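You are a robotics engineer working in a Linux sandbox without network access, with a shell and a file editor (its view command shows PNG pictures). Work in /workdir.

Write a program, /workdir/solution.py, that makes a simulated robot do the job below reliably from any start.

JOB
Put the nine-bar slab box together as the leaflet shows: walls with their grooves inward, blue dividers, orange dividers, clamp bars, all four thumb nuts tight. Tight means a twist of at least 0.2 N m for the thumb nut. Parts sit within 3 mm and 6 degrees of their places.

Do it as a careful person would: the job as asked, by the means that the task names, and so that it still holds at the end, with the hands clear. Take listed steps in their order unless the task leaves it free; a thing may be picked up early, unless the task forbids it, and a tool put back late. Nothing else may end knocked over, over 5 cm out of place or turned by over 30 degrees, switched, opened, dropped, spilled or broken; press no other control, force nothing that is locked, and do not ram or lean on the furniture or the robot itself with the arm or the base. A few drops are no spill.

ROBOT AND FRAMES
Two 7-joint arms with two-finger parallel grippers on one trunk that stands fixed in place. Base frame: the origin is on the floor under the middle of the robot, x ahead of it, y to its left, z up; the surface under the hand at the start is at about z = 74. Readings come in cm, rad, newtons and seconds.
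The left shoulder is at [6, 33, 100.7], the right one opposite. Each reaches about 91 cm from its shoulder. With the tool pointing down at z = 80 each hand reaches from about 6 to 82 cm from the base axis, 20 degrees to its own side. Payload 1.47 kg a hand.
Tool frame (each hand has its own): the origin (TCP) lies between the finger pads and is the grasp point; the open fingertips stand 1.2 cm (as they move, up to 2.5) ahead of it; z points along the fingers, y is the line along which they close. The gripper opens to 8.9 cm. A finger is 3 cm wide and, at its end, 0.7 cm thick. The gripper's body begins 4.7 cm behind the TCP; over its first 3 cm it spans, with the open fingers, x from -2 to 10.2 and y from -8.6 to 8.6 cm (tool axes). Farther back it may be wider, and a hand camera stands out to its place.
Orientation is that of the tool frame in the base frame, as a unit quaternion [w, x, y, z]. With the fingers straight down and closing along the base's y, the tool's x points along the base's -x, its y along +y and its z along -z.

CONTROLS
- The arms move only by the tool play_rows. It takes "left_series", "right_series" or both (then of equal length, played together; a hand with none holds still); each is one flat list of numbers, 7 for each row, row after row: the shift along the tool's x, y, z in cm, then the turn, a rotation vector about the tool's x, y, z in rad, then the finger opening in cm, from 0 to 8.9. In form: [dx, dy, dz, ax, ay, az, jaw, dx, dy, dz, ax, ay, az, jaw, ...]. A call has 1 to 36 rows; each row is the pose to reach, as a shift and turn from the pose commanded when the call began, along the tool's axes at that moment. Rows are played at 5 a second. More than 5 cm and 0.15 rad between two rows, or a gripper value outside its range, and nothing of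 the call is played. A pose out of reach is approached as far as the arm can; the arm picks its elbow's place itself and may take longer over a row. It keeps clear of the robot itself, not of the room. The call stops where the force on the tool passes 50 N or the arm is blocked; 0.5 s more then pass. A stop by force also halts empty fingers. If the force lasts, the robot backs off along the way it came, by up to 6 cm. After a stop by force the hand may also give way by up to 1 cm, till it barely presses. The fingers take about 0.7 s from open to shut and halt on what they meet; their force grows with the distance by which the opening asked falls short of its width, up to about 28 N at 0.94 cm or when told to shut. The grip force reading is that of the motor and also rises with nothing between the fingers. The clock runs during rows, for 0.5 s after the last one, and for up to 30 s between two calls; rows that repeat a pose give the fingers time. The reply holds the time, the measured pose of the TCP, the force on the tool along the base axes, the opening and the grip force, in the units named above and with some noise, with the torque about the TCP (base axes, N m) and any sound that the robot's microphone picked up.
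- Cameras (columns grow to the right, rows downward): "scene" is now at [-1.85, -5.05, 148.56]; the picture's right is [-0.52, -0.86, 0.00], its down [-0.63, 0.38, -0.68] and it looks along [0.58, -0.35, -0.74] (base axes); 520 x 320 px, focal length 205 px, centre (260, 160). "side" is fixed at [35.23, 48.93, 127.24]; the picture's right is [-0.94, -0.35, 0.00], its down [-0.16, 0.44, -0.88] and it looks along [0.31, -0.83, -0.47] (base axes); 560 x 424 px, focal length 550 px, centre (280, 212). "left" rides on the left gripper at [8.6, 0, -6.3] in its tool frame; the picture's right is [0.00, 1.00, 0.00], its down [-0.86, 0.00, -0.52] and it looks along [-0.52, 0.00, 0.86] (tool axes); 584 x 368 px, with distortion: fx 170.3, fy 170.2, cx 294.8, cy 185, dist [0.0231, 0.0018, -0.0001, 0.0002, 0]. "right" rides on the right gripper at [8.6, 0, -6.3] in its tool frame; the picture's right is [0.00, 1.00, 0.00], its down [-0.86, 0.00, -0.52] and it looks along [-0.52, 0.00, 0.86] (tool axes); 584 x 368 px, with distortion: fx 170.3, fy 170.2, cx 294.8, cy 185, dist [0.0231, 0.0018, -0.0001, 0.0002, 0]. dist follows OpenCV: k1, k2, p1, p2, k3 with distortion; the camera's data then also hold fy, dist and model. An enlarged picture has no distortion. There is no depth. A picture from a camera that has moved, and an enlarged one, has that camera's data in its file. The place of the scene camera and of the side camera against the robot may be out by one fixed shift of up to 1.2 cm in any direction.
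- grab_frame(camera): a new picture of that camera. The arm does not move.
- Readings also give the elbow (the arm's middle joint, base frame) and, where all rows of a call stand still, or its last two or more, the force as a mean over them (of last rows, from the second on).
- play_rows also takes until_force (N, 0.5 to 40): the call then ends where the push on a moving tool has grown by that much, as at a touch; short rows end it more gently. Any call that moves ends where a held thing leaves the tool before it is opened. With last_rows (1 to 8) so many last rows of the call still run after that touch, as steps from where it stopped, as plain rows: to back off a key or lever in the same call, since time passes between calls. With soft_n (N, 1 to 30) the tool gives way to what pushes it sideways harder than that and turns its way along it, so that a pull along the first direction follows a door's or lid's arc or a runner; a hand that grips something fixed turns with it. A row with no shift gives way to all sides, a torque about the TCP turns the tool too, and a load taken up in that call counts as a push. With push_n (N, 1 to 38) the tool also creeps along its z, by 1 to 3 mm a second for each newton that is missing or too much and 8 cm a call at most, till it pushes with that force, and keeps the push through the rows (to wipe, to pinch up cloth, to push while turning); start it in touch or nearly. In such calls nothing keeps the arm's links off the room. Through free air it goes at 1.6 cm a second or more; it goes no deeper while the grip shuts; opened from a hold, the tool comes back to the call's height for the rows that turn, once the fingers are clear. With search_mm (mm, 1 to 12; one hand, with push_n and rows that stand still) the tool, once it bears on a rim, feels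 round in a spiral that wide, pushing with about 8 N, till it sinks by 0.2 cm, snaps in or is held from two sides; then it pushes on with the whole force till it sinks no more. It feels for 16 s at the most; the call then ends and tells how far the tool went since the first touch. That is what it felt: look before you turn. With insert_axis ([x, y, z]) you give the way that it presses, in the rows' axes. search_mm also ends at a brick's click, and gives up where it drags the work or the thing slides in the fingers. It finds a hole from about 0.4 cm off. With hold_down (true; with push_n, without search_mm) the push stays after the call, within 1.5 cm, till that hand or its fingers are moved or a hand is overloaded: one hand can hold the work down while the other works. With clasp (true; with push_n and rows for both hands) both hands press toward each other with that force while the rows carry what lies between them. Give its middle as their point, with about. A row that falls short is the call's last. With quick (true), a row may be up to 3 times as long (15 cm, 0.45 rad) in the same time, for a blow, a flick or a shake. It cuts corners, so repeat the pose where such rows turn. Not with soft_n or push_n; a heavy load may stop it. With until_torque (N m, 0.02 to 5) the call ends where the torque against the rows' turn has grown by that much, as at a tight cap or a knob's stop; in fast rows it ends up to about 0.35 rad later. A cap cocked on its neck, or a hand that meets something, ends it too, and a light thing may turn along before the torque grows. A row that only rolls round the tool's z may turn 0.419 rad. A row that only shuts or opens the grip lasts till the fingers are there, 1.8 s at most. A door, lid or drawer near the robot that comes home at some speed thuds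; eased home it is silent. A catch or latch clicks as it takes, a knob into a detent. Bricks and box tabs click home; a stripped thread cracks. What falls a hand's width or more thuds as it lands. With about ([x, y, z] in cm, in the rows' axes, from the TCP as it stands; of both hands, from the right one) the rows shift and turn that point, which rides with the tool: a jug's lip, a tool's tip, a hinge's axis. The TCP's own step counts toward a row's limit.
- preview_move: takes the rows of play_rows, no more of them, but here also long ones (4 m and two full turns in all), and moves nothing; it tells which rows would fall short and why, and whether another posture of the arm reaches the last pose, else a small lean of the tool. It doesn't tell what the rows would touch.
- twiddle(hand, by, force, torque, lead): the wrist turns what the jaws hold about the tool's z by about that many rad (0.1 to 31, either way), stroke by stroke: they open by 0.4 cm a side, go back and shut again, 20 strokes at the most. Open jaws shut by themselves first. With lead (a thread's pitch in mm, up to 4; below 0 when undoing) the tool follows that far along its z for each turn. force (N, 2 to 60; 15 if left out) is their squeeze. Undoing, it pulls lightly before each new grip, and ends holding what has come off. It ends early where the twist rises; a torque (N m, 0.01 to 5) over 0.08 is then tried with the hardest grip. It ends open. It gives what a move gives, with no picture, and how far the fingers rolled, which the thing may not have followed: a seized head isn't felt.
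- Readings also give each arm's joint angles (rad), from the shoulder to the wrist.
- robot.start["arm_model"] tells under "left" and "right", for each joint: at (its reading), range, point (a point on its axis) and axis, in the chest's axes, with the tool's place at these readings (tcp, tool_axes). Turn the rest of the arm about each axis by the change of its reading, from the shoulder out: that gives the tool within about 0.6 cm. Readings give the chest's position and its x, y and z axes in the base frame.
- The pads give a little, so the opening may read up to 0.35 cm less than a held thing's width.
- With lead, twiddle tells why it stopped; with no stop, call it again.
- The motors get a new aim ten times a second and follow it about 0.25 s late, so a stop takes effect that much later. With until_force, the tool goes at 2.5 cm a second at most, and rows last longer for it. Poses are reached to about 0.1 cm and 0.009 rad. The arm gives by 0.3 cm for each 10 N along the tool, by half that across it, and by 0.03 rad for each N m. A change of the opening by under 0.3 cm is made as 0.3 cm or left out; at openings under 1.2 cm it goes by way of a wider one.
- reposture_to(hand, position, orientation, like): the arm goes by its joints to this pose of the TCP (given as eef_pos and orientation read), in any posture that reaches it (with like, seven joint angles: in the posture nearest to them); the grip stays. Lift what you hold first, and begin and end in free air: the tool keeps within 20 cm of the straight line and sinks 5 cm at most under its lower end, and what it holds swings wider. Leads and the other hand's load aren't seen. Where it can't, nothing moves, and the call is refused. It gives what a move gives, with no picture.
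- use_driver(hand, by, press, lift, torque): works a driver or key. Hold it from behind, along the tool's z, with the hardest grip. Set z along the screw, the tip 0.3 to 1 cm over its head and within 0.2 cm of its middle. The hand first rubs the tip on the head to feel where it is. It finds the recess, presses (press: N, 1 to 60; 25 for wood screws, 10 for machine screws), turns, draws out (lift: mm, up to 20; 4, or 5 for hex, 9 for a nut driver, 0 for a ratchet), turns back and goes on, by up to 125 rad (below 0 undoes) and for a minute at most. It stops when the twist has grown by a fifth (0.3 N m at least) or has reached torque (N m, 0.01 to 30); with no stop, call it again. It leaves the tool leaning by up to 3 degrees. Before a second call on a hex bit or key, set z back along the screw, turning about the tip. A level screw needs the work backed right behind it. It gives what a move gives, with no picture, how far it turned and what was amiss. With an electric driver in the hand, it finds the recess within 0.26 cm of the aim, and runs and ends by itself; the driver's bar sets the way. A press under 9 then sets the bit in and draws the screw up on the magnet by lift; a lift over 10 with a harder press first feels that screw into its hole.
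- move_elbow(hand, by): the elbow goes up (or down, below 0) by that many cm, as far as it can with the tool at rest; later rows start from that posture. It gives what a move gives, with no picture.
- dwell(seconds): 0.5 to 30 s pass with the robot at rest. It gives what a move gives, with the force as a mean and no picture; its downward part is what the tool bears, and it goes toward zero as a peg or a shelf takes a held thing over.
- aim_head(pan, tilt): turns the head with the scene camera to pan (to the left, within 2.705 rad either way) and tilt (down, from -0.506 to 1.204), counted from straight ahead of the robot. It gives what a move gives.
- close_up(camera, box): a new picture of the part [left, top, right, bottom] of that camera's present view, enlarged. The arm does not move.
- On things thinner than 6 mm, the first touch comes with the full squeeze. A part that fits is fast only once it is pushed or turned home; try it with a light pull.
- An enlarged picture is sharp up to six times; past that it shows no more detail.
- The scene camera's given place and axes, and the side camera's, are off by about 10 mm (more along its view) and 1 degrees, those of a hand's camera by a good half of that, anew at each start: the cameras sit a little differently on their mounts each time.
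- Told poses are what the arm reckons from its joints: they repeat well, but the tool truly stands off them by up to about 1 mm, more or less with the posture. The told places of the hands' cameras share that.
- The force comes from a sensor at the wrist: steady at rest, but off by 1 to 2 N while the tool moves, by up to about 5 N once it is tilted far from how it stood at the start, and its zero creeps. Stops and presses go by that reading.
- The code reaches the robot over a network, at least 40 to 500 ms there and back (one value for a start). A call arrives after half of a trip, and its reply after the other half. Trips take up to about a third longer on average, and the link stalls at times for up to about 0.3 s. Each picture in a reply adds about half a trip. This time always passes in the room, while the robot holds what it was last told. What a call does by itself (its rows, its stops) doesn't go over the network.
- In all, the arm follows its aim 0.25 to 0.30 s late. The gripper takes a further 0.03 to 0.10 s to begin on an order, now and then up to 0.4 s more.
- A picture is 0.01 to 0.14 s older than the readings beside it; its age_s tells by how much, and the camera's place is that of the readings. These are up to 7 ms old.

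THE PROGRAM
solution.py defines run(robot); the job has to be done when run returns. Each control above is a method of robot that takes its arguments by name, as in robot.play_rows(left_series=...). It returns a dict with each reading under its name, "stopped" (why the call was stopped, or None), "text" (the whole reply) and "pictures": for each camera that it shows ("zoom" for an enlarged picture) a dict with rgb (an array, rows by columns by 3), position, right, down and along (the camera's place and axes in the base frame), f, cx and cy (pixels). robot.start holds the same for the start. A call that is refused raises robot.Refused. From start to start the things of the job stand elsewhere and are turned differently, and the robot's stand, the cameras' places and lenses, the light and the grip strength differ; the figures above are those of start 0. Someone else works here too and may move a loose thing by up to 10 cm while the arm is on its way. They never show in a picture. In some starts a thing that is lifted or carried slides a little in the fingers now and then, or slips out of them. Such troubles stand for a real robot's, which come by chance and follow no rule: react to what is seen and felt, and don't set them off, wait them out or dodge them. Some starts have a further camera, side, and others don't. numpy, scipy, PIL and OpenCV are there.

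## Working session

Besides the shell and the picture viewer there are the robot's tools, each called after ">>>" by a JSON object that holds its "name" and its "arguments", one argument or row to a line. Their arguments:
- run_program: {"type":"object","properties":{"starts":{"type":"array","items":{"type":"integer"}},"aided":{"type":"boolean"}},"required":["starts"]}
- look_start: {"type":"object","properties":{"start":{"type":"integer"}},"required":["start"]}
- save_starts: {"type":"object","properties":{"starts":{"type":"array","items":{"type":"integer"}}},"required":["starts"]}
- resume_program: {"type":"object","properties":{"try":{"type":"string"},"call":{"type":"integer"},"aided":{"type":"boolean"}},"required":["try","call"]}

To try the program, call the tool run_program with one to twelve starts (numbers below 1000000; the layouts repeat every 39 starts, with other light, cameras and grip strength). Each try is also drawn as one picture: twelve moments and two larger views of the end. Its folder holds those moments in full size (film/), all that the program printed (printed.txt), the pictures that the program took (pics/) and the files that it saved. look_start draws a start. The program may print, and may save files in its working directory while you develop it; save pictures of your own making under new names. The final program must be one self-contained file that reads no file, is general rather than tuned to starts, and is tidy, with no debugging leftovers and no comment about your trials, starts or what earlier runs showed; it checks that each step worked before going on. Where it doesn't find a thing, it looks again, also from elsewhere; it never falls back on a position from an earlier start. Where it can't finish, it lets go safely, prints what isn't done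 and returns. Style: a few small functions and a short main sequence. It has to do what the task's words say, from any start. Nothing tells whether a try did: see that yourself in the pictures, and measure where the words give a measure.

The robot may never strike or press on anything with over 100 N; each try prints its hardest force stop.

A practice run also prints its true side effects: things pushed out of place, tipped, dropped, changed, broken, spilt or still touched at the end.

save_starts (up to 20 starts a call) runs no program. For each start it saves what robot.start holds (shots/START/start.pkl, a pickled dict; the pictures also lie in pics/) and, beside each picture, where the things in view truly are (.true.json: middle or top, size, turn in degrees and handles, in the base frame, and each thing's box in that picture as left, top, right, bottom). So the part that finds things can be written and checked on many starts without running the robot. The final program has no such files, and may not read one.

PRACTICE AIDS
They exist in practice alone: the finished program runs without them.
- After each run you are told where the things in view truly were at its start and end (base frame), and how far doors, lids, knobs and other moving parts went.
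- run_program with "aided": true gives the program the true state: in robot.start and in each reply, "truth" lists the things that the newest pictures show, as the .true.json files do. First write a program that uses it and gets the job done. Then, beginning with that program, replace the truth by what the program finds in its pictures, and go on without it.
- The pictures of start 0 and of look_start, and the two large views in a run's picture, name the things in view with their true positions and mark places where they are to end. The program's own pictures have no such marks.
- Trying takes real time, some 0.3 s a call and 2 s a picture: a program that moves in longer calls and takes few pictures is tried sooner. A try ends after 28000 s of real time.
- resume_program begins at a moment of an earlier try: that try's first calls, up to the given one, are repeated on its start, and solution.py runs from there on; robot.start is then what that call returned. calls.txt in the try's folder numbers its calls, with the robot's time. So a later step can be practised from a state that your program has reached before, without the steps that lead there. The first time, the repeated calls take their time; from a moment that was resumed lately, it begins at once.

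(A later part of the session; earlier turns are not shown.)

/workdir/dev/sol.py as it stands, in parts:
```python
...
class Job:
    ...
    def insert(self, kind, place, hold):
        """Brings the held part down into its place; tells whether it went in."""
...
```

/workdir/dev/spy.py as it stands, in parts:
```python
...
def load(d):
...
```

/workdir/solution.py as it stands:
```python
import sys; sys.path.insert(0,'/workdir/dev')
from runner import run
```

```bash
cd /workdir; grep -n "#start_nut\|#tighten" runs/018_start39/log.txt | cut -c1-120; n=$(grep -n "#start_nut \[" runs/018_start39/log.txt | head -1 | cut -d: -f1); W=260 dev/lg 018_start39 $n $((n+50))
```

```text
630:#start_nut [  72.87  -17.69   83.85   15.29    0.   -180.  ]
635:  #start_nut -> True
636:#tighten thumb nut@[ 72.9 -17.7  81.8  90.3]
721:#start_nut [  55.87  -17.75   83.86   15.2    -0.   -180.  ]
726:  #start_nut -> True
727:#tighten thumb nut@[ 55.9 -17.7  81.8  90.2]
823:#start_nut [  73.01  -38.83   83.89    0.1    -0.   -180.  ]
828:  #start_nut -> True
829:#tighten thumb nut@[ 73.  -38.8  81.8  90.1]
945:#start_nut [  56.11  -38.9    83.89    0.41   -0.   -180.  ]
950:  #start_nut -> True
951:#tighten thumb nut@[ 56.1 -38.9  81.8  90.4]
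#start_nut [72.87 -17.69 83.85 15.29 0 -180]
449 play_ p=[72.84,-17.7,86.08] a=15.2,-0.0,0.0 F=[0.0,-0.5,0.1] T=[0.08,0.02,0.0] g=2.6
450 play_ p=[72.77,-17.76,84.43] a=14.9,0.7,0.0 F=[0.3,-0.3,0.5] T=[0.13,0.04,-0.01] g=2.6 the right tool went since the first touch: [-0.03, -0.01, 0.0] | stopped in row 5 (right hand): it sank and bears again, or is held from two sides; the commanded pose is
451 play_ p=[72.82,-17.74,84.38] a=-147.4,-0.6,0.3 F=[-0.4,-0.3,-0.1] T=[0.08,-0.03,-0.03] g=2.56
452 play_ p=[72.82,-17.73,84.38] a=-147.4,-0.5,0.3 F=[-0.2,-1.9,-5.1] T=[0.05,-0.04,-0.02] g=2.56
 #start_nut -> True
#tighten thumb nut@[72.9 -17.7 81.8 90.3]
453 play_ p=[72.84,-17.7,84.36] a=-147.4,-0.6,0.4 F=[-0.3,-0.6,0.0] T=[0.09,-0.02,-0.01] g=3.89
454 play_ p=[72.84,-17.66,84.8] a=144.0,-0.5,-0.6 F=[-0.2,-0.1,0.0] T=[0.03,-0.02,0.01] g=3.89
455 play_ p=[72.91,-17.6,83.88] a=143.8,-0.1,-0.0 F=[-0.2,-0.9,-0.2] T=[0.14,-0.01,0.0] g=3.89
456 play_ p=[72.83,-17.71,83.86] a=143.6,-0.1,0.2 F=[-2.8,-2.2,0.9] T=[0.05,0.08,-0.01] g=2.52
457 play_ p=[72.81,-17.74,83.79] a=-137.9,0.0,0.1 F=[-2.9,-3.5,0.0] T=[0.12,-0.02,0.02] g=2.52
458 play_ p=[72.86,-17.63,83.78] a=-137.5,0.0,0.1 F=[0.0,-0.5,-0.2] T=[0.08,0.03,-0.01] g=3.93
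459 play_ p=[72.93,-17.61,83.85] a=144.8,-0.1,-0.1 F=[0.4,-0.6,-0.5] T=[0.09,0.1,-0.02] g=3.93
460 play_ p=[72.88,-17.62,83.8] a=144.8,-0.0,0.0 F=[0.0,-0.3,0.0] T=[0.05,0.03,0.0] g=3.93
461 play_ p=[72.83,-17.73,83.79] a=144.8,-0.0,0.1 F=[-2.0,-2.2,0.5] T=[0.04,0.07,-0.01] g=2.56
462 play_ p=[72.84,-17.73,83.7] a=-138.5,-0.1,0.1 F=[-2.4,-2.7,0.3] T=[0.09,0.04,0.01] g=2.56
463 play_ p=[72.9,-17.57,83.76] a=-138.5,-0.1,0.1 F=[0.0,-0.7,-0.1] T=[0.1,0.02,0.0] g=3.84
464 play_ p=[72.9,-17.76,83.79] a=145.2,-0.2,-0.1 F=[-0.1,-0.4,0.1] T=[0.08,-0.01,-0.01] g=3.84
465 play_ p=[72.91,-17.67,83.81] a=144.8,-0.2,-0.2 F=[-0.2,-0.4,0.1] T=[0.08,-0.02,0.0] g=3.84
466 play_ p=[72.87,-17.74,83.79] a=144.8,-0.0,0.1 F=[-3.0,-2.6,1.1] T=[0.0,0.03,-0.02] g=2.56
467 play_ p=[72.84,-17.7,83.72] a=-138.1,0.1,-0.0 F=[-2.2,-3.1,0.2] T=[0.05,0.04,0.01] g=2.52
468 play_ p=[72.9,-17.62,83.73] a=-137.5,0.1,-0.0 F=[0.0,-0.6,0.3] T=[0.1,0.01,-0.01] g=3.93
469 play_ p=[72.89,-17.58,83.89] a=145.0,-0.1,-0.1 F=[-0.1,-0.4,0.1] T=[0.07,0.0,-0.01] g=3.93
470 play_ p=[72.87,-17.58,83.82] a=144.8,-0.1,-0.1 F=[0.0,-0.7,0.0] T=[0.11,0.02,0.0] g=3.93
471 play_ p=[72.84,-17.71,83.81] a=144.7,-0.0,0.1 F=[-2.3,-2.5,1.0] T=[0.05,0.09,-0.02] g=2.56
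472 play_ p=[72.89,-17.68,83.76] a=-138.2,0.3,0.0 F=[-1.6,-3.2,0.2] T=[0.08,0.02,0.02] g=2.52
473 play_ p=[72.89,-17.59,83.75] a=-137.8,-0.1,-0.2 F=[-0.4,-0.8,0.2] T=[0.13,-0.03,-0.01] g=3.93
474 play_ p=[72.87,-17.54,83.85] a=144.5,0.0,-0.1 F=[-0.2,0.0,-0.2] T=[0.0,0.01,-0.01] g=3.93
475 play_ p=[72.94,-17.59,83.81] a=144.3,-0.1,-0.0 F=[0.0,-0.4,0.0] T=[0.06,0.02,-0.01] g=3.93
476 play_ p=[72.87,-17.74,83.83] a=144.3,0.0,0.3 F=[-2.7,-2.1,0.9] T=[0.01,0.08,-0.02] g=2.6
477 play_ p=[72.84,-17.72,83.72] a=-138.6,0.3,0.0 F=[-1.8,-3.3,0.2] T=[0.06,0.0,0.01] g=2.6
478 play_ p=[72.88,-17.62,83.71] a=-138.7,0.3,0.0 F=[0.2,-0.5,0.2] T=[0.08,0.05,-0.01] g=3.89
479 play_ p=[72.88,-17.55,83.81] a=145.2,0.0,-0.1 F=[-0.2,-0.4,0.2] T=[0.08,0.01,-0.02] g=3.89
480 play_ p=[72.89,-17.62,83.84] a=144.9,0.0,-0.1 F=[-0.1,-0.2,0.1] T=[0.04,0.0,-0.01] g=3.89
481 play_ p=[72.82,-17.72,83.83] a=144.9,-0.0,0.0 F=[-2.5,-2.1,0.8] T=[0.03,0.02,-0.02] g=2.52
482 play_ p=[72.82,-17.73,83.77] a=-138.9,-0.0,0.0 F=[-2.6,-2.7,0.1] T=[0.07,-0.01,-0.01] g=2.52
483 play_ p=[72.87,-17.64,83.75] a=-138.4,-0.0,0.0 F=[0.0,-0.3,0.0] T=[0.04,0.03,-0.01] g=3.93
484 play_ p=[72.91,-17.59,83.89] a=144.0,-0.2,-0.1 F=[0.0,-0.9,0.5] T=[0.13,0.04,0.01] g=3.93
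485 play_ p=[72.92,-17.63,83.86] a=144.0,-0.2,-0.1 F=[-0.2,-0.2,0.0] T=[0.03,-0.01,-0.01] g=3.93
486 play_ p=[72.87,-17.71,83.85] a=143.9,-0.1,0.1 F=[-2.8,-1.9,1.0] T=[-0.01,0.04,-0.03] g=2.6
487 play_ p=[72.87,-17.72,83.76] a=-138.9,0.1,-0.0 F=[-1.9,-3.2,0.4] T=[0.07,0.06,0.01] g=2.6
488 play_ p=[72.92,-17.62,83.74] a=-138.5,0.1,-0.1 F=[-0.1,-0.4,0.2] T=[0.06,0.01,-0.02] g=3.84
489 play_ p=[72.93,-17.58,83.89] a=144.7,0.0,-0.1 F=[0.0,-0.2,0.4] T=[0.03,0.02,-0.02] g=3.89
490 play_ p=[72.92,-17.61,83.87] a=144.4,-0.0,0.0 F=[0.0,-0.4,0.0] T=[0.06,0.02,-0.02] g=3.89
491 play_ p=[72.84,-17.72,83.84] a=144.3,-0.0,0.1 F=[-2.1,-2.1,0.3] T=[0.01,0.03,-0.01] g=2.56
492 play_ p=[72.82,-17.63,83.83] a=111.2,0.3,0.2 F=[-1.3,0.3,0.0] T=[0.12,0.03,-0.05] g=2.56 stopped in row 3 (right hand): the torque grew by the amount asked; the commanded pose is now the measured one
493 play_ p=[72.86,-17.78,83.83] a=111.2,0.3,0.2 F=[-0.1,-0.6,-0.1] T=[0.08,0.01,-0.02] g=3.84
494 play_ p=[72.86,-17.8,83.81] a=8.3,-0.1,0.2 F=[-0.2,-0.5,-0.1] T=[0.07,-0.01,-0.02] g=3.89
495 play_ p=[72.91,-17.83,83.91] a=8.4,-0.0,-0.2 F=[-0.1,-1.3,0.2] T=[0.19,-0.01,-0.02] g=3.89
496 play_ p=[72.9,-17.74,83.9] a=8.5,-0.0,0.0 F=[0.1,0.6,0.2] T=[0.15,0.03,-0.02] g=2.6
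```

```bash
cd /workdir; for r in 018_start39 018_start40 018_start60; do echo == $r; awk '/^#tighten/{f=1;print;next} /^#/{f=0} f&&/g=2\./&&/stopped/{print} /^#sits/{print prev3} {prev3=prev2;prev2=prev;prev=$0}' runs/$r/log.txt | grep -E "#tighten|g=2\.[4-7]" | sed -E 's/ +/ /g; s/ t=[0-9.]+//; s/; the commanded.*//; s/\(right hand\)//' | cut -c1-170; done; python - <<'E'
import sys; sys.path.insert(0,'/workdir/dev')
import spy
R=spy.load('018_start39')
for n in (450,492,497): print(n,R[n][2]['stopped'],'||',[l for l in R[n][2]['text'].split('\n') if not l.startswith(('left_','right_','chest','head','truth'))])
E
```

```text
== 018_start39
#tighten thumb nut@[ 72.9 -17.7 81.8 90.3]
492 play_ p=[72.82,-17.63,83.83] a=111.2,0.3,0.2 F=[-1.3,0.3,0.0] T=[0.12,0.03,-0.05] g=2.56 stopped in row 3 : the torque grew by the amount asked
497 play_ p=[72.9,-17.76,83.89] a=-8.6,0.3,0.0 F=[-0.4,0.2,0.3] T=[0.06,0.0,-0.05] g=2.56 stopped in row 11 : the torque grew by the amount asked
497 play_ p=[72.9,-17.76,83.89] a=-8.6,0.3,0.0 F=[-0.4,0.2,0.3] T=[0.06,0.0,-0.05] g=2.56 stopped in row 11 : the torque grew by the amount asked
#tighten thumb nut@[ 55.9 -17.7 81.8 90.2]
568 play_ p=[56.15,-17.47,83.91] a=3.9,0.1,0.3 F=[1.7,0.6,0.0] T=[0.08,-0.01,-0.14] g=2.52 stopped in row 8 : the torque grew by the amount asked
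579 play_ p=[55.97,-17.8,83.89] a=118.7,-0.0,-0.2 F=[2.6,-2.1,0.2] T=[0.05,-0.05,-0.07] g=2.56 stopped in row 2 : the torque grew by the amount asked
584 play_ p=[55.81,-17.61,83.86] a=-27.7,-0.2,-0.1 F=[0.7,-1.0,0.0] T=[0.1,-0.07,0.0] g=2.52 stopped in row 21 : the torque grew by the amount asked
584 play_ p=[55.81,-17.61,83.86] a=-27.7,-0.2,-0.1 F=[0.7,-1.0,0.0] T=[0.1,-0.07,0.0] g=2.52 stopped in row 21 : the torque grew by the amount asked
#tighten thumb nut@[ 73. -38.8 81.8 90.1]
655 play_ p=[73.03,-38.85,83.89] a=82.2,0.1,0.1 F=[0.1,0.4,0.2] T=[0.04,-0.05,-0.17] g=2.52 stopped in row 4 : the torque grew by the amount asked
660 play_ p=[72.97,-38.81,83.88] a=-12.7,-0.1,-0.1 F=[-0.2,-0.2,0.1] T=[0.03,-0.03,-0.05] g=2.52 stopped in row 3 : the torque grew by the amount asked
660 play_ p=[72.97,-38.81,83.88] a=-12.7,-0.1,-0.1 F=[-0.2,-0.2,0.1] T=[0.03,-0.03,-0.05] g=2.52 stopped in row 3 : the torque grew by the amount asked
#tighten thumb nut@[ 56.1 -38.9 81.8 90.4]
754 play_ p=[55.95,-38.84,83.82] a=-6.2,-0.4,0.2 F=[0.5,0.2,0.1] T=[-0.04,-0.01,-0.17] g=2.52 stopped in row 6 : the torque grew by the amount asked
759 play_ p=[56.08,-38.94,83.91] a=-43.8,-0.1,0.1 F=[-0.4,0.5,-0.3] T=[-0.03,-0.1,-0.02] g=2.52 stopped in row 10 : the torque grew by the amount asked
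759 play_ p=[56.08,-38.94,83.91] a=-43.8,-0.1,0.1 F=[-0.4,0.5,-0.3] T=[-0.03,-0.1,-0.02] g=2.52 stopped in row 10 : the torque grew by the amount asked
== 018_start40
#tighten thumb nut@[ 73.1 -19.9 81.8 85.2]
474 play_ p=[73.08,-19.82,83.9] a=102.6,-0.1,0.1 F=[-0.5,1.4,-0.2] T=[0.02,0.1,-0.12] g=2.52 stopped in row 4 : the torque grew by the amount asked
480 play_ p=[73.12,-19.98,83.87] a=-56.7,-0.2,0.1 F=[-0.5,-0.1,-0.1] T=[0.07,-0.11,-0.03] g=2.52 stopped in row 2 : the torque grew by the amount asked
485 play_ p=[73.12,-19.93,83.92] a=-29.3,0.2,-0.3 F=[-0.5,-1.1,0.1] T=[0.18,-0.24,-0.01] g=2.55 stopped in row 18 : the torque grew by the amount asked
485 play_ p=[73.12,-19.93,83.92] a=-29.3,0.2,-0.3 F=[-0.5,-1.1,0.1] T=[0.18,-0.24,-0.01] g=2.55 stopped in row 18 : the torque grew by the amount asked
#tighten thumb nut@[ 56.2 -18.5 81.8 85.3]
570 play_ p=[56.13,-18.49,83.88] a=35.7,-0.0,0.3 F=[-0.5,0.3,0.1] T=[0.16,-0.03,-0.14] g=2.52 stopped in row 6 : the torque grew by the amount asked
575 play_ p=[56.12,-18.52,83.92] a=-61.2,-0.0,0.0 F=[0.0,-0.9,0.3] T=[0.08,-0.01,0.35] g=2.55 rt=1378
#tighten thumb nut@[ 71.3 -41. 81.8 85.2]
664 play_ p=[71.33,-40.98,83.85] a=68.7,-0.1,0.1 F=[1.7,-0.4,-0.5] T=[0.13,-0.13,-0.14] g=2.52 stopped in row 4 : the torque grew by the amount asked
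669 play_ p=[71.33,-41.05,83.92] a=-31.8,-0.0,0.1 F=[-0.4,-0.9,-0.2] T=[0.21,-0.21,-0.01] g=2.52 stopped in row 12 : the torque grew by the amount asked
669 play_ p=[71.33,-41.05,83.92] a=-31.8,-0.0,0.1 F=[-0.4,-0.9,-0.2] T=[0.21,-0.21,-0.01] g=2.52 stopped in row 12 : the torque grew by the amount asked
#tighten thumb nut@[ 54.4 -39.6 81.8 85.3]
803 play_ p=[54.36,-39.57,83.72] a=-2.6,0.1,0.0 F=[2.0,-2.3,-0.8] T=[0.21,-0.18,-0.08] g=2.52 stopped in row 7 : the torque grew by the amount asked
808 play_ p=[54.23,-39.6,83.92] a=-50.6,-0.2,0.1 F=[-0.8,-0.9,-0.6] T=[0.13,-0.07,0.0] g=2.52 stopped in row 13 : the torque grew by the amount asked
808 play_ p=[54.23,-39.6,83.92] a=-50.6,-0.2,0.1 F=[-0.8,-0.9,-0.6] T=[0.13,-0.07,0.0] g=2.52 stopped in row 13 : the torque grew by the amount asked
== 018_start60
450 stopped in row 5 (right hand): it sank and bears again, or is held from two sides; the commanded pose is now the measured one || ['clock: 596.3', "right joints allow a turn about the tool's z of: [3.491, -3.142]", 'the right tool went since the first touch: [-0.03, -0.01, 0.0]', 'stopped in row 5 (right hand): it sank and bears again, or is held from two sides; the commanded pose is now the measured one']
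492 stopped in row 3 (right hand): the torque grew by the amount asked; the commanded pose is now the measured one || ['clock: 679.6', "right joints allow a turn about the tool's z of: [5.061, -1.396]", 'stopped in row 3 (right hand): the torque grew by the amount asked; the commanded pose is now the measured one']
497 stopped in row 11 (right hand): the torque grew by the amount asked; the commanded pose is now the measured one || ['clock: 687.8', "right joints allow a turn about the tool's z of: [2.967, -3.491]", 'stopped in row 11 (right hand): the torque grew by the amount asked; the commanded pose is now the measured one']
```

```bash
cd /workdir; for r in 018_start39 018_start40 018_start60 018_start64; do echo == $r; grep -B1 "#sits ->" runs/$r/log.txt | grep -v "^--" | paste - - | sed -E 's/ +/ /g; s/\[ /[/g; s/ \]/]/g; s/n=1 v=2//; s/ at \[[^]]*\]//; s/true \[[^]]*\]//' | cut -c1-150; done
```

```text
== 018_start39
 #fit long wall  q=0.87 moved [0.06 -0.04 -0.06 -0. -0.11 0.]  90.0 0 err [-0.03 0.02 -0.06]	 #sits -> True
 #fit long wall  q=0.91 moved [-0.04 0.05 -0.13 0. 0.15 -0.]  -90.0 0 err [-0.03 0.12 -0.13]	 #sits -> True
 #fit short wall  q=0.82 moved [-0.01 -0.02 -0.01 -0. -0.05 0.]  0.0 0 err [-0.06 -0.02 -0.01]	 #sits -> True
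 #fit short wall  q=0.89 moved [0. -0.01 -0.07 0. -0.05 -0.]  -180.0 0 err [-0.1 -0.05 -0.07]	 #sits -> True
 #fit blue divider  q=0.72 moved [-0.08 -0.06 0.11 -0. 0.49 -0.]  -90.0 0 err [-0. -0.1 0.06]	 #sits -> True
 #fit blue divider  q=0.75 moved [-0.09 -0.01 0.03 -0. 0.36 0.]  90.0 0 err [0.06 -0.08 -0.02]	 #sits -> True
 #fit orange divider  q=0.89 moved [0.01 -0.01 -0.01 0. -0.05 -0.]  -180.0 0 err [-0.05 -0.04 -0.06]	 #sits -> True
 #fit orange divider  q=0.84 moved [-0.05 0.06 -0.25 0. 0.63 -0.]  0.0 0 err [-0.02 -0.13 -0.3]	 #sits -> True
 #fit clamp bar  q=0.85 moved [-0.05 -0.01 -0.06 0. -0.55 0.]  90.0 0 err [-0.01 -0.01 -0.06]	 #sits -> True
 #fit clamp bar  q=0.79 moved [-0.01 -0.03 -0.09 -0. 0.19 -0.]  90.0 0 err [0.04 -0.05 -0.09]	 #sits -> True
 #fit thumb nut  q=0.87 moved [-0.05 0.05 -0.04 0. -0.17 0.]  162.0 0 err [0.07 0.04 -0.04]	 #sits -> True
 #fit thumb nut  q=0.86 moved [-0.03 0.05 -0.11 0. 0.03 0.]  -39.0 0 err [0.05 0.02 -0.11]	 #sits -> True
 #fit thumb nut  q=0.87 moved [-0.02 0.01 -0.03 0. 1.41 0.]  -175.0 0 err [0.07 -0.03 -0.03]	 #sits -> True
 #fit thumb nut  q=0.79 moved [-0. 0.08 -0.08 0. -0.11 -0.]  -146.0 0 err [0. 0.07 -0.08]	 #sits -> True
== 018_start40
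 #fit long wall  q=0.85 moved [0.01 -0.01 0.05 0. -0.07 0.]  85.0 0 err [0.08 0.07 0.05]	 #sits -> True
 #fit long wall  q=0.83 moved [-0.02 0.08 0.01 0. -0.28 -0.]  -95.0 0 err [0.07 0.07 0.01]	 #sits -> True
 #fit short wall  q=0.81 moved [0.02 0.02 -0.01 0. -0.12 -0.]  -5.0 0 err [0.04 0.04 -0.01]	 #sits -> True
 #fit short wall  q=0.85 moved [0.01 -0.02 0.04 -0. 0.15 0.]  175.0 0 err [-0.02 -0.01 0.04]	 #sits -> True
 #fit blue divider  q=0.76 moved [-0.12 -0.05 0.07 -0. 0.4 0.]  -95.0 0 err [0.01 -0.24 0.02]	 #sits -> True
 #fit blue divider  q=0.76 moved [-0.09 -0.04 0.09 0. 0.06 0.]  85.0 0 err [-0.04 -0.2 0.04]	 #sits -> True
 #fit orange divider  q=0.92 moved [-0.05 0.01 0.21 0. -0.2 -0.]  175.0 0 err [-0.06 -0.01 0.16]	 #sits -> True
 #fit orange divider  q=0.86 moved [-0.04 0.04 0.16 0. -0.35 -0.]  -5.0 0 err [0. 0.06 0.11]	 #sits -> True
 #fit clamp bar  q=0.86 moved [0.01 -0.03 -0.08 0. -0.31 0.]  -95.0 0 err [-0.05 -0.08 -0.08]	 #sits -> True
 #fit clamp bar  q=0.80 moved [0.02 -0.01 0.05 0. -0.02 0.]  85.0 0 err [0.02 0. 0.05]	 #sits -> True
 #fit thumb nut  q=0.90 moved [0. 0.03 0.1 -0. 0.64 -0.]  79.0 0 err [-0.04 -0.01 0.1]	 #sits -> True
 #fit thumb nut  q=0.91 moved [0.01 0.07 0.02 0. 0.19 -0.]  107.0 0 err [0.02 0.04 0.02]	 #sits -> True
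 #fit thumb nut  q=0.88 moved [-0.02 0.02 0.05 0. 0.44 0.]  -164.0 0 err [0.02 0.03 0.05]	 #sits -> True
 #fit thumb nut  q=0.83 moved [-0.03 0.06 0.08 0. 0.01 0.]  -123.0 0 err [0.02 0.06 0.08]	 #sits -> True
== 018_start60
 #fit long wall  q=0.84 moved [-0.05 -0.02 -0.07 0. 0.17 0.]  94.0 0 err [-0.06 0.02 -0.07]	 #sits -> True
 #fit long wall  q=0.86 moved [0.01 0.05 -0.12 -0. -0.04 0.]  -86.0 0 err [-0.01 0.1 -0.12]	 #sits -> True
 #fit short wall  q=0.83 moved [0.02 -0.01 0. -0. 0.02 0.]  4.0 0 err [-0.02 0.07 0.]	 #sits -> True
 #fit short wall  q=0.83 moved [-0.04 -0.06 -0.02 -0. -0.16 -0.]  -176.0 0 err [-0.01 0.03 -0.02]	 #sits -> True
 #fit blue divider  q=0.69 moved [0.04 -0.03 -0.08 0. 0.05 0.]  94.0 0 err [-0.08 0.17 -0.13]	 #sits -> True
 #fit blue divider  q=0.70 moved [-0.01 -0. -0.01 -0. -1.3 -0.]  -86.0 0 err [-0.06 0.06 -0.06]	 #sits -> True
 #fit orange divider  q=0.87 moved [-0.02 0.06 -0.19 -0. 0.61 -0.]  -176.0 0 err [-0.14 -0.05 -0.24]	 #sits -> True
 #fit orange divider  q=0.91 moved [0.06 -0.03 -0.3 -0. 0.29 0.]  4.0 0 err [-0.17 -0.08 -0.35]	 #sits -> True
 #fit clamp bar  q=0.78 moved [-0.06 0.02 -0.24 -0. 0.75 -0.]  94.0 0 err [-0.01 0.03 -0.24]	 #sits -> True
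 #fit clamp bar  q=0.81 moved [-0.04 -0.04 -0.07 0. 0.22 0.]  94.0 0 err [0.01 0.04 -0.07]	 #sits -> True
== 018_start64
 #fit long wall  q=0.79 moved [0.03 -0.03 -0.08 -0. 0.3 -0.]  86.0 0 err [-0.05 -0.09 -0.08]	 #sits -> True
 #fit long wall  q=0.84 moved [-0.04 0.01 -0.09 -0. 0.14 0.]  -94.0 0 err [-0.12 0.01 -0.09]	 #sits -> True
 #fit short wall  q=0.81 moved [0.06 0.01 -0.06 0. 0.03 -0.]  -4.0 0 err [-0.12 0.14 -0.06]	 #sits -> True
 #fit short wall  q=0.84 moved [-0.07 -0.05 -0.12 -0. 0.09 -0.]  176.0 0 err [-0.07 0.06 -0.12]	 #sits -> True
 #fit blue divider  q=0.70 moved [-0.03 -0.04 0.02 -0. 0.99 -0.]  86.0 0 err [-0.13 -0.09 -0.03]	 #sits -> True
 #fit blue divider  q=0.71 moved [0.05 -0. -0.09 -0. 0.14 0.]  -94.0 0 err [-0.02 -0.1 -0.14]	 #sits -> True
 #fit orange divider  q=0.88 moved [0.02 0.02 0.01 -0. -0.03 0.]  -4.0 0 err [-0.04 0.04 -0.04]	 #sits -> True
 #fit orange divider  q=0.87 moved [0.08 0.08 -0.42 0. 0.97 0.]  176.0 0 err [-0.24 0.01 -0.47]	 #sits -> False
 #fit clamp bar  q=0.83 moved [0.02 0.09 -0.23 -0. -0.68 -0.]  86.0 0 err [-0.12 -0.02 -0.23]	 #sits -> True
```

```bash
cd /workdir; grep -h -E "^(56[7-9]|57[0-9]|58[0-5]) " runs/018_start39/log.txt | sed -E 's/ +/ /g; s/ t=[0-9.]+//; s/; the commanded.*//; s/\(right hand\)//' | cut -c1-170; grep -l twidd runs/*/calls.txt; grep -h twidd runs/*/log.txt runs/*/printed.txt | cut -c1-420 | head -20
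```

```text
567 play_ p=[56.3,-17.62,83.91] a=129.9,0.0,-0.4 F=[0.3,-0.1,-0.1] T=[0.05,0.03,-0.04] g=2.52 rt=1168
568 play_ p=[56.15,-17.47,83.91] a=3.9,0.1,0.3 F=[1.7,0.6,0.0] T=[0.08,-0.01,-0.14] g=2.52 stopped in row 8 : the torque grew by the amount asked
569 play_ p=[56.06,-17.46,83.89] a=4.4,0.1,0.3 F=[-0.2,-0.2,0.2] T=[0.04,-0.01,-0.04] g=3.93 rt=1179
570 play_ p=[56.07,-17.46,83.9] a=-4.8,0.1,0.3 F=[0.0,-0.3,0.2] T=[0.05,0.02,-0.02] g=3.93 rt=1180
571 play_ p=[55.85,-17.76,83.91] a=-4.7,0.0,-0.2 F=[-0.1,0.0,-0.1] T=[0.0,0.0,-0.03] g=3.93 rt=1180
572 play_ p=[55.87,-17.45,83.96] a=-4.5,0.1,0.0 F=[0.7,3.1,0.1] T=[0.19,0.01,-0.05] g=2.56 rt=1184
573 play_ p=[55.98,-17.53,83.9] a=-64.7,0.1,0.3 F=[3.7,3.0,0.2] T=[0.17,-0.16,0.16] g=2.56 rt=1218
574 play_ p=[55.84,-17.7,83.86] a=-161.0,-0.1,-0.1 F=[0.3,0.5,1.4] T=[0.11,0.02,0.15] g=2.6 rt=1224
575 play_ p=[55.89,-17.77,83.8] a=-161.5,-0.1,-0.1 F=[0.0,-0.4,0.2] T=[0.07,0.02,-0.01] g=3.89 rt=1226
576 play_ p=[55.84,-17.78,83.89] a=129.4,-0.2,0.1 F=[-0.1,-0.6,0.4] T=[0.09,0.0,-0.03] g=3.89 rt=1229
577 play_ p=[55.84,-17.79,83.87] a=129.1,-0.3,0.0 F=[-0.3,-0.4,0.3] T=[0.06,-0.02,-0.02] g=3.89 rt=1229
578 play_ p=[55.92,-17.68,83.91] a=129.1,-0.2,-0.2 F=[2.3,1.8,0.2] T=[0.02,0.02,0.01] g=2.56 rt=1232
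579 play_ p=[55.97,-17.8,83.89] a=118.7,-0.0,-0.2 F=[2.6,-2.1,0.2] T=[0.05,-0.05,-0.07] g=2.56 stopped in row 2 : the torque grew by the amount asked
580 play_ p=[55.87,-17.64,83.87] a=119.0,0.1,-0.1 F=[-0.3,-0.3,0.4] T=[0.05,-0.03,-0.02] g=3.84 rt=1238
581 play_ p=[55.87,-17.64,83.89] a=5.4,0.0,0.3 F=[-0.7,-0.4,-0.2] T=[0.06,-0.08,-0.01] g=3.84 rt=1240
582 play_ p=[55.85,-17.62,83.87] a=5.7,0.0,0.5 F=[-0.7,-0.5,0.2] T=[0.08,-0.08,-0.02] g=3.84 rt=1240
583 play_ p=[55.77,-17.69,83.88] a=5.6,0.0,0.3 F=[-1.0,-2.3,0.1] T=[-0.02,0.0,0.04] g=2.6 rt=1243
584 play_ p=[55.81,-17.61,83.86] a=-27.7,-0.2,-0.1 F=[0.7,-1.0,0.0] T=[0.1,-0.07,0.0] g=2.52 stopped in row 21 : the torque grew by the amount asked
585 play_ p=[55.81,-17.6,83.86] a=-27.7,-0.2,-0.1 F=[-0.3,-0.7,0.0] T=[0.11,-0.03,-0.02] g=3.97 rt=1275
runs/006_start0/calls.txt
runs/007_start0/calls.txt
```

```bash
cd /workdir; n=$(grep -n "^#slide_box" runs/018_start40/log.txt | tail -1 | cut -d: -f1); W=230 dev/lg 018_start40 $n; n=$(grep -n "^#slide_box" runs/018_start39/log.txt | tail -1 | cut -d: -f1); W=230 dev/lg 018_start39 $n; ls runs/018_start40 | head -40
```

```text
#slide_box clamp bar@[55.2 -28.9 80.7 84.6] 7.61
817 repos p=[58.6,-34.47,92.45] a=90.2,8.7,-0.1 F=[-1.1,-0.9,-0.7] T=[0.15,-0.18,-0.01] g=3.96
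818 dwell p=[58.61,-34.55,92.37] a=90.2,8.7,-0.1 F=[-0.6,-0.9,-0.6] T=[0.16,-0.11,0.0] g=3.96
819 grab_frame
820 repos p=[68.64,-34.54,92.39] a=90.1,8.5,0.2 F=[-0.8,-0.8,-0.6] T=[0.15,-0.13,-0.02] g=3.93
821 dwell p=[68.63,-34.54,92.39] a=90.2,8.6,-0.0 F=[-0.5,-0.7,-0.6] T=[0.12,-0.09,-0.01] g=3.93
822 grab_frame
 #fit base n=15 v=2 q=0.83 at [63.58 -29.69 74.6 84.58] moved [-0.04 0.06 0 -0.04 0 0] true [63.5, -29.7, 78.1] -95.0 0 err [0.08 0.01 -3.5]
#grasp clamp bar@[55.1 -28.9 80.7 84.6] right [55.12 -28.89 82.85 84.58 0 180]
823 repos p=[55.13,-28.91,89.52] a=84.7,-0.1,-0.1 F=[-1.3,-0.5,-1.0] T=[0.09,-0.19,0.0] g=3.93
824 play_ p=[55.12,-28.92,89.51] a=84.7,-0.1,-0.1 F=[-1.3,-0.6,-1.3] T=[0.1,-0.2,0.0] g=3.57
825 play_ p=[55.21,-28.86,85.6] a=84.7,-0.1,-0.1 F=[-1.0,-0.9,-0.4] T=[0.16,-0.16,0.0] g=3.57
826 play_ p=[55.13,-28.96,82.81] a=84.7,-0.1,-0.1 F=[-0.9,-0.8,-0.7] T=[0.12,-0.14,0.0] g=3.57
 #lower -> -0.04 [55.12 -28.89 82.85 84.58 0 180] 2.75
827 play_ p=[55.17,-28.92,82.84] a=84.7,-0.1,-0.2 F=[3.1,-1.5,-0.8] T=[0.05,-0.4,0.0] g=2.19
 #grasp -> [0.03 0 2.14 0 0 -180]
828 play_ p=[55.39,-28.87,82.82] a=84.8,-0.3,0.1 F=[6.2,-1.1,-0.9] T=[0.12,-0.16,-0.04] g=2.19 stopped in row 3 (right hand): the force on the tool changed by as much as was asked; the commanded pose now l
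829 play_ p=[55.38,-28.86,82.81] a=84.7,-0.3,-0.0 F=[-0.7,-1.0,-0.8] T=[0.16,-0.11,0.0] g=3.51
830 play_ p=[55.25,-28.82,89.54] a=84.8,-0.2,-0.1 F=[-0.9,-0.7,-0.6] T=[0.12,-0.15,0.0] g=3.57
831 repos p=[43.97,-39.54,106.04] a=-0.2,0.1,0.1 F=[-0.9,-0.6,-0.6] T=[0.1,-0.16,0.0] g=3.57
#slide_box clamp bar@[56. -28.2 80.7 90.2] 7.43
768 repos p=[59.55,-33.1,92.37] a=89.9,8.7,0.1 F=[-0.4,0.1,-0.8] T=[0.01,-0.06,-0.01] g=3.97
769 dwell p=[59.56,-33.1,92.38] a=89.9,8.7,0.1 F=[-0.3,-0.1,-0.3] T=[0.02,-0.05,-0.01] g=3.97
770 grab_frame
771 repos p=[69.52,-33.15,92.35] a=89.9,8.6,0.2 F=[-0.1,0.0,-0.5] T=[0.01,-0.01,-0.01] g=3.97
772 dwell p=[69.53,-33.1,92.39] a=89.9,8.7,0.1 F=[-0.7,0.4,-0.2] T=[-0.04,-0.09,-0.02] g=3.97
773 grab_frame
 #fit base n=15 v=2 q=0.81 at [64.51 -28.16 74.6 90.05] moved [0.03 0.03 0 -0.2 0 0] true [64.4, -28.2, 78.1] -90.0 0 err [0.11 0.04 -3.5]
#grasp clamp bar@[56. -28.2 80.7 90] right [56.01 -28.17 82.85 90.05 0 -180]
774 repos p=[56.01,-28.21,89.53] a=90.0,-0.0,-0.2 F=[-0.4,-0.3,0.1] T=[0.05,-0.05,-0.01] g=3.97
775 play_ p=[56.02,-28.16,89.52] a=90.0,-0.0,-0.2 F=[-0.1,-0.3,0.0] T=[0.06,-0.01,-0.01] g=3.57
776 play_ p=[56.0,-28.16,85.62] a=90.0,-0.0,0.0 F=[-0.7,0.1,-0.2] T=[-0.01,-0.1,-0.01] g=3.57
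777 play_ p=[55.97,-28.17,82.87] a=90.0,-0.0,0.0 F=[-0.2,0.0,0.0] T=[0.0,-0.03,-0.01] g=3.57
 #lower -> 0.02 [56.01 -28.17 82.85 90.05 0 -180] 2.75
778 play_ p=[55.99,-28.18,82.87] a=90.1,-0.0,-0.2 F=[-1.0,-0.1,1.4] T=[0.19,-0.07,0.06] g=2.21
 #grasp -> [0.01 0 2.17 0 0 180]
779 play_ p=[62.99,-28.22,82.82] a=90.0,-0.0,0.6 F=[-10.7,-0.8,4.0] T=[-0.02,0.34,0.08] g=2.21
780 play_ p=[62.99,-28.21,82.83] a=90.2,0.0,0.6 F=[-0.4,0.1,-0.5] T=[-0.01,-0.05,-0.02] g=3.63
781 play_ p=[63.47,-28.16,89.53] a=90.1,-0.1,0.1 F=[-0.4,0.1,-0.2] T=[0.0,-0.06,-0.02] g=3.63
782 repos p=[43.95,-39.64,105.97] a=-0.1,0.1,-0.1 F=[-0.3,0.4,-0.4] T=[-0.06,-0.03,-0.02] g=3.63
calls.txt
film
film.png
log.txt
pics
printed.txt
replies.pkl
solution.py
state115.pkl
state152.pkl
state189.pkl
state226.pkl
state263.pkl
state27.pkl
state300.pkl
state337.pkl
state374.pkl
state411.pkl
state493.pkl
state583.pkl
state677.pkl
state78.pkl
```

```bash
cd /workdir; grep -h twidd runs/00[67]_start0/calls.txt | cut -c1-300; ls runs/007_start0; grep -n -i -E "twid|rolled|twist" runs/00[67]_start0/*.txt | cut -c1-400 | head -20; sed -n 1,60p runs/007_start0/solution.py
```

```text
57 109.8 s twiddle
59 170.8 s twiddle
61 231.5 s twiddle
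63 302.9 s twiddle
65 365.0 s twiddle
67 446.1 s twiddle
69 508.4 s twiddle
108 217.5 s twiddle
calls.txt
film
film.png
printed.txt
solution.py
runs/006_start0/calls.txt:57:57 109.8 s twiddle
runs/006_start0/calls.txt:59:59 170.8 s twiddle
runs/006_start0/calls.txt:61:61 231.5 s twiddle
runs/006_start0/calls.txt:63:63 302.9 s twiddle
runs/006_start0/calls.txt:65:65 365.0 s twiddle
runs/006_start0/calls.txt:67:67 446.1 s twiddle
runs/006_start0/calls.txt:69:69 508.4 s twiddle
runs/006_start0/printed.txt:56:tw t=109.8 rt=97 p=[ 62.86 -39.03  84.28] a=[-180.11   -0.11   -0.23] F=[0.4, 0.0, 0.4] T=[-0.01, 0.05, 0.01] gap=3.85 gf=0.0 q=[0.26, 0.511, -0.424, 1.77, 0.262, 0.915, 2.866] stop=None ['fingers rolled: 6.283', 'strokes: 3']
runs/006_start0/printed.txt:59:['stopped', 'text', 'clock', 'left_eef_pos', 'left_orientation', 'left_ft_force', 'left_mean force', 'left_ft_torque', 'left_finger_gap', 'left_finger_force', 'left_joint angles', 'left_elbow', 'right_eef_pos', 'right_orientation', 'right_ft_force', 'right_mean force', 'right_ft_torque', 'right_finger_gap', 'right_finger_force', 'right_joint angles', 'right_elbow', '
runs/006_start0/printed.txt:60:tw t=170.8 rt=162 p=[ 62.7  -39.1   84.07] a=[169.79  -0.58   0.06] F=[0.5, -0.2, 0.2] T=[0.02, 0.07, 0.01] gap=3.85 gf=0.1 q=[0.38, 0.538, -0.564, 1.784, 0.353, 0.911, 2.983] stop=None ['fingers rolled: 15.882', 'strokes: 6']
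runs/006_start0/printed.txt:63:['stopped', 'text', 'clock', 'left_eef_pos', 'left_orientation', 'left_ft_force', 'left_mean force', 'left_ft_torque', 'left_finger_gap', 'left_finger_force', 'left_joint angles', 'left_elbow', 'right_eef_pos', 'right_orientation', 'right_ft_force', 'right_mean force', 'right_ft_torque', 'right_finger_gap', 'right_finger_force', 'right_joint angles', 'right_elbow', '
runs/006_start0/printed.txt:64:tw t=231.5 rt=223 p=[ 62.67 -39.09  83.71] a=[168.87  -0.28   0.55] F=[0.5, 0.0, 0.2] T=[-0.02, 0.08, 0.01] gap=3.88 gf=0.0 q=[0.412, 0.557, -0.6, 1.78, 0.372, 0.916, 2.991] stop=None ['fingers rolled: 15.708', 'strokes: 6']
runs/006_start0/printed.txt:67:['stopped', 'text', 'clock', 'left_eef_pos', 'left_orientation', 'left_ft_force', 'left_mean force', 'left_ft_torque', 'left_finger_gap', 'left_finger_force', 'left_joint angles', 'left_elbow', 'right_eef_pos', 'right_orientation', 'right_ft_force', 'right_mean force', 'right_ft_torque', 'right_finger_gap', 'right_finger_force', 'right_joint angles', 'right_elbow', '
runs/006_start0/printed.txt:68:tw t=302.9 rt=305 p=[ 62.57 -38.97  83.38] a=[-146.9     0.9     0.21] F=[0.6, 0.0, 0.2] T=[-0.02, 0.1, 0.01] gap=3.92 gf=0.1 q=[0.305, 0.534, -0.469, 1.775, 0.279, 0.911, 2.281] stop=None ['fingers rolled: 8.674', 'strokes: 8']
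runs/006_start0/printed.txt:71:['stopped', 'text', 'clock', 'left_eef_pos', 'left_orientation', 'left_ft_force', 'left_mean force', 'left_ft_torque', 'left_finger_gap', 'left_finger_force', 'left_joint angles', 'left_elbow', 'right_eef_pos', 'right_orientation', 'right_ft_force', 'right_mean force', 'right_ft_torque', 'right_finger_gap', 'right_finger_force', 'right_joint angles', 'right_elbow', '
runs/006_start0/printed.txt:72:tw t=365.0 rt=367 p=[ 62.4  -38.82  83.21] a=[30.38 -0.58  0.04] F=[0.5, 0.2, 0.1] T=[-0.05, 0.08, 0.01] gap=3.8 gf=0.1 q=[-0.164, 0.48, 0.073, 1.798, -0.052, 0.874, -0.597] stop=None ['fingers rolled: 7.365', 'strokes: 7']
runs/006_start0/printed.txt:75:['stopped', 'text', 'clock', 'left_eef_pos', 'left_orientation', 'left_ft_force', 'left_mean force', 'left_ft_torque', 'left_finger_gap', 'left_finger_force', 'left_joint angles', 'left_elbow', 'right_eef_pos', 'right_orientation', 'right_ft_force', 'right_mean force', 'right_ft_torque', 'right_finger_gap', 'right_finger_force', 'right_joint angles', 'right_elbow', '
runs/006_start0/printed.txt:76:tw t=446.1 rt=452 p=[ 61.91 -38.67  82.9 ] a=[-118.25    0.55   -0.2 ] F=[0.2, -0.1, 0.4] T=[0.0, 0.03, 0.0] gap=3.8 gf=0.0 q=[0.239, 0.503, -0.382, 1.817, 0.225, 0.873, 1.817] stop=None ['fingers rolled: 15.184', 'strokes: 9']
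runs/006_start0/printed.txt:79:['stopped', 'text', 'clock', 'left_eef_pos', 'left_orientation', 'left_ft_force', 'left_mean force', 'left_ft_torque', 'left_finger_gap', 'left_finger_force', 'left_joint angles', 'left_elbow', 'right_eef_pos', 'right_orientation', 'right_ft_force', 'right_mean force', 'right_ft_torque', 'right_finger_gap', 'right_finger_force', 'right_joint angles', 'right_elbow', '
runs/006_start0/printed.txt:80:tw t=508.4 rt=516 p=[ 61.87 -38.56  82.67] a=[28.96  0.02 -0.36] F=[0.3, -0.1, 0.4] T=[0.0, 0.05, 0.01] gap=3.8 gf=0.0 q=[-0.136, 0.466, 0.044, 1.838, -0.033, 0.834, -0.583] stop=None ['fingers rolled: 7.889', 'strokes: 7']
import sys; sys.path.insert(0,'/workdir/dev')
from lib0 import *
def tr(b):
    print('   truth',[(t['centre'],t['yaw'],t['tilt']) for t in b.last['truth'] if t['name']=='slab box base' or t['name']=='thumb nut' and t['centre'][2]>78])
def run(robot):
    b=Bot(robot); b.show('start')
    def roll(a,dz,jaw,step=0.4,hold=0,**kw):
        n=int(np.ceil(abs(a)/step)); rows=[]
        for i in list(range(1,n+1))+[n]*hold: rows+=[0,0,dz*i/n,0,0,a*i/n,jaw]
        try: b.last=robot.play_rows(right_series=rows,**kw)
        except robot.Refused as e: print('refused',e); return False
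        b.show('roll'); tr(b); return True
    if not roll(2.5,0.04,0,until_torque=0.15): roll(2.5,0,0,until_torque=0.15)
    for i in range(9):
        b.grip(3.6,n=1); roll(-5,0,3.6)
        b.last=robot.play_rows(right_series=[0,0,0.08,0,0,0,3.6,0,0,0.08,0,0,0,0]); b.show('shut')
        roll(5,0,0,until_torque=0.15)
        if b.last['stopped']: break
    b.grip(3.6,n=1); roll(-1,0,3.6); b.grip(0,n=1)
    for i in range(10):
        roll(0.03,0,0,hold=3); print(b.last.get('right_mean force'))
    roll(0.5,0,0,step=0.03,until_torque=0.3)
    b.grip(3.6,n=1); roll(-1,0,3.6); b.grip(0,n=1)
    roll(0.5,0,0,step=0.03,until_torque=0.25)
    b.grip(3.6,n=1); roll(-.1,0,3.6); b.grip(0,n=1)
    roll(0.5,0,0,step=0.03,until_torque=0.3,push_n=6)
    b.last=robot.twiddle(hand='right',by=3,force=30,torque=0.25,lead=1.0); b.show('tw'); tr(b)
```

```bash
cd /workdir; tail -42 runs/007_start0/printed.txt | sed -E 's/ +/ /g; s/q=\[[^]]*\]//; s/rt=[0-9]+//' | cut -c1-260
```

```text
 truth [([71.3, -28.5, 78.1], -90.0, 0), ([62.7, -39.0, 81.8], 32.0, 0)]
[0.41, 0.05, 0.23]
roll t=175.2  p=[ 62.76 -39.06 83.58] a=[-90.32 -0.16 -0. ] F=[0.4, 0.0, 0.1] T=[0.0, 0.07, 0.15] gap=2.6 gf=27.8  stop=None []
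 truth [([71.3, -28.5, 78.1], -90.0, 0), ([62.7, -39.0, 81.8], 32.0, 0)]
[0.39, -0.07, 0.23]
roll t=176.8  p=[ 62.76 -39.06 83.58] a=[-91.94 -0.16 -0. ] F=[0.4, 0.0, 0.3] T=[-0.01, 0.08, 0.15] gap=2.6 gf=27.4  stop=None []
 truth [([71.3, -28.5, 78.1], -90.0, 0), ([62.7, -39.0, 81.8], 32.0, 0)]
[0.39, 0.03, 0.32]
roll t=178.4  p=[ 62.76 -39.06 83.58] a=[-93.81 -0.16 -0.01] F=[0.8, 0.0, 0.4] T=[-0.03, 0.12, 0.11] gap=2.55 gf=28.3  stop=None []
 truth [([71.3, -28.5, 78.1], -90.0, 0), ([62.7, -39.0, 81.8], 32.0, 0)]
[0.56, 0.08, 0.36]
roll t=180.0  p=[ 62.76 -39.06 83.58] a=[-95.51 -0.16 -0.01] F=[0.6, 0.1, 0.4] T=[-0.03, 0.11, 0.11] gap=2.55 gf=28.1  stop=None []
 truth [([71.3, -28.5, 78.1], -90.0, 0), ([62.7, -39.0, 81.8], 32.0, 0)]
[0.61, 0.02, 0.29]
roll t=181.6  p=[ 62.76 -39.06 83.58] a=[-97.22 -0.16 -0.01] F=[0.7, -0.1, 0.2] T=[-0.02, 0.1, 0.07] gap=2.55 gf=27.4  stop=None []
 truth [([71.3, -28.5, 78.1], -90.0, 0), ([62.7, -39.0, 81.8], 32.0, 0)]
[0.61, -0.03, 0.27]
roll t=183.2  p=[ 62.76 -39.05 83.58] a=[-98.67 -0.25 0.06] F=[0.5, 0.7, 0.3] T=[-0.04, 0.08, 0.03] gap=2.55 gf=27.4  stop=None []
 truth [([71.3, -28.5, 78.1], -90.0, 0), ([62.7, -39.0, 81.8], 32.0, 0)]
[0.55, 0.36, 0.35]
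roll t=184.8  p=[ 62.77 -39.05 83.58] a=[-100.55 0.34 -0.13] F=[0.3, 0.1, 0.3] T=[-0.03, 0.04, 0.1] gap=2.52 gf=27.5  stop=None []
 truth [([71.3, -28.5, 78.1], -90.0, 0), ([62.7, -39.0, 81.8], 32.0, 0)]
[0.51, 0.0, 0.25]
roll t=186.5  p=[ 62.77 -39.04 83.58] a=[-102.18 0.18 -0.14] F=[0.6, 0.2, 0.2] T=[-0.05, 0.08, 0.15] gap=2.52 gf=28.0  stop=None []
 truth [([71.3, -28.5, 78.1], -90.0, 0), ([62.7, -39.0, 81.8], 32.0, 0)]
[0.62, 0.03, 0.28]
roll t=191.9  p=[ 62.75 -39.08 83.56] a=[-130.71 0.1 -0.05] F=[-0.4, -0.9, 0.7] T=[-0.03, 0.05, 0.2] gap=2.6 gf=28.0  stop=None []
 truth [([71.3, -28.5, 78.1], -90.0, 0), ([62.7, -39.0, 81.8], 19.0, 0)]
grip t=193.1  p=[ 62.75 -39.07 83.56] a=[-131.33 0.1 -0.05] F=[0.8, 0.1, 0.2] T=[-0.03, 0.12, 0.01] gap=3.55 gf=0.1  stop=None []
roll t=194.5  p=[ 62.77 -39.04 83.56] a=[-73.74 -0.18 -0.14] F=[0.6, -0.1, 0.3] T=[-0.01, 0.09, 0.0] gap=3.55 gf=0.1  stop=None []
 truth [([71.3, -28.5, 78.1], -90.0, 0), ([62.7, -39.0, 81.8], 19.0, 0)]
grip t=195.8  p=[ 62.72 -39.07 83.6 ] a=[-73.9 -0.18 -0.14] F=[0.3, 0.1, 0.2] T=[0.0, 0.1, 0.01] gap=2.6 gf=27.8  stop=None []
roll t=199.4  p=[ 62.71 -39.04 83.59] a=[-88.38 0.08 -0.24] F=[0.8, 0.2, 0.3] T=[0.0, 0.1, -0.1] gap=2.52 gf=27.6  stop=stopped in row 10 (right hand): the torque grew by the amount asked; the commanded pose is now the measured one ['stopped in row 10 (right h
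 truth [([71.3, -28.5, 78.1], -90.0, 0), ([62.7, -39.0, 81.8], 19.0, 0)]
grip t=200.6  p=[ 62.71 -39.04 83.59] a=[-88.38 0.08 -0.24] F=[0.4, 0.1, 0.3] T=[-0.03, 0.06, 0.01] gap=3.6 gf=0.0  stop=None []
roll t=201.7  p=[ 62.72 -39.04 83.59] a=[-82.62 0.23 -0.26] F=[0.5, 0.1, 0.5] T=[-0.03, 0.08, 0.01] gap=3.6 gf=0.0  stop=None []
 truth [([71.3, -28.5, 78.1], -90.0, 0), ([62.7, -39.0, 81.8], 18.0, 0)]
grip t=202.9  p=[ 62.71 -39.04 83.6 ] a=[-82.71 0.23 -0.26] F=[0.6, 0.1, 0.4] T=[-0.03, 0.1, 0.0] gap=2.52 gf=27.9  stop=None []
roll t=205.6  p=[ 62.71 -39.11 83.55] a=[-89.84 0.16 -0. ] F=[0.3, 0.1, 0.6] T=[-0.03, 0.07, -0.01] gap=2.52 gf=28.2  stop=stopped in row 6 (right hand): the torque grew by the amount asked; the commanded pose is now the measured one ['stopped in row 6 (right 
 truth [([71.3, -28.5, 78.1], -90.0, 0), ([62.7, -39.0, 81.8], 18.0, 0)]
tw t=217.5  p=[ 62.71 -39.1 83.55] a=[-91.46 0.24 0.08] F=[0.6, -0.1, 0.4] T=[0.01, 0.1, 0.01] gap=3.85 gf=0.0  stop=the twist at the wrist rose to the torque asked for ['fingers rolled: 0.017', 'strokes: 2', 'stopped: the twist at the wrist rose to the torque
 truth [([71.3, -28.5, 78.1], -90.0, 0), ([62.7, -39.0, 81.8], 18.0, 0)]
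```

```bash
cd /workdir; tail -56 runs/007_start0/printed.txt | head -16 | sed -E 's/ +/ /g; s/q=\[[^]]*\]//; s/rt=[0-9]+//' | cut -c1-200; grep -E "^tw" runs/007_start0/printed.txt | cut -c200-700
```

```text
grip t=157.6  p=[ 62.81 -39.06 83.79] a=[-143.17 0.43 -0.14] F=[0.4, 0.1, 0.3] T=[-0.01, 0.06, 0.01] gap=3.6 gf=0.1  stop=None []
roll t=161.2  p=[ 62.8 -39.05 83.79] a=[143.27 0.07 0.14] F=[0.3, 0.0, 0.2] T=[0.0, 0.07, 0.02] gap=3.6 gf=0.1  stop=None []
 truth [([71.3, -28.5, 78.1], -90.0, 0), ([62.8, -39.1, 81.9], -41.0, 0)]
shut t=162.7  p=[ 62.79 -39.07 83.71] a=[143.27 0.04 0.25] F=[-0.2, -1.0, 1.1] T=[-0.04, 0.09, 0.01] gap=2.55 gf=27.7  stop=None []
roll t=166.4  p=[ 62.78 -39.06 83.58] a=[-143.17 0.18 -0.18] F=[0.0, 0.2, 0.3] T=[-0.02, 0.12, -0.09] gap=2.55 gf=27.7  stop=stopped in row 13 (right hand): the torque grew by the amount asked; the co
 truth [([71.3, -28.5, 78.1], -90.0, 0), ([62.7, -39.0, 81.8], 33.0, 0)]
grip t=167.6  p=[ 62.78 -39.06 83.6 ] a=[-142.55 0.18 -0.18] F=[0.4, 0.0, 0.3] T=[-0.01, 0.07, 0.01] gap=3.55 gf=0.1  stop=None []
roll t=169.1  p=[ 62.72 -39.13 83.62] a=[-85.22 -0.16 0.01] F=[0.2, -0.1, 0.2] T=[-0.01, 0.04, 0.0] gap=3.55 gf=0.0  stop=None []
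 truth [([71.3, -28.5, 78.1], -90.0, 0), ([62.7, -39.0, 81.8], 33.0, 0)]
grip t=170.3  p=[ 62.76 -39.07 83.58] a=[-85.38 -0.08 0.08] F=[0.3, 0.0, 0.4] T=[-0.01, 0.08, 0.02] gap=2.6 gf=28.1  stop=None []
roll t=171.9  p=[ 62.76 -39.07 83.58] a=[-86.51 -0.16 0. ] F=[0.4, 0.1, 0.3] T=[-0.03, 0.07, 0.18] gap=2.6 gf=27.4  stop=None []
 truth [([71.3, -28.5, 78.1], -90.0, 0), ([62.7, -39.0, 81.8], 32.0, 0)]
[0.41, -0.1, 0.28]
roll t=173.6  p=[ 62.76 -39.06 83.58] a=[-88.3 -0.16 0. ] F=[0.3, 0.1, 0.2] T=[-0.02, 0.06, 0.18] gap=2.6 gf=27.7  stop=None []
 truth [([71.3, -28.5, 78.1], -90.0, 0), ([62.7, -39.0, 81.8], 32.0, 0)]
[0.41, 0.05, 0.23]
wrist rose to the torque asked for ['fingers rolled: 0.017', 'strokes: 2', 'stopped: the twist at the wrist rose to the torque asked for']
```

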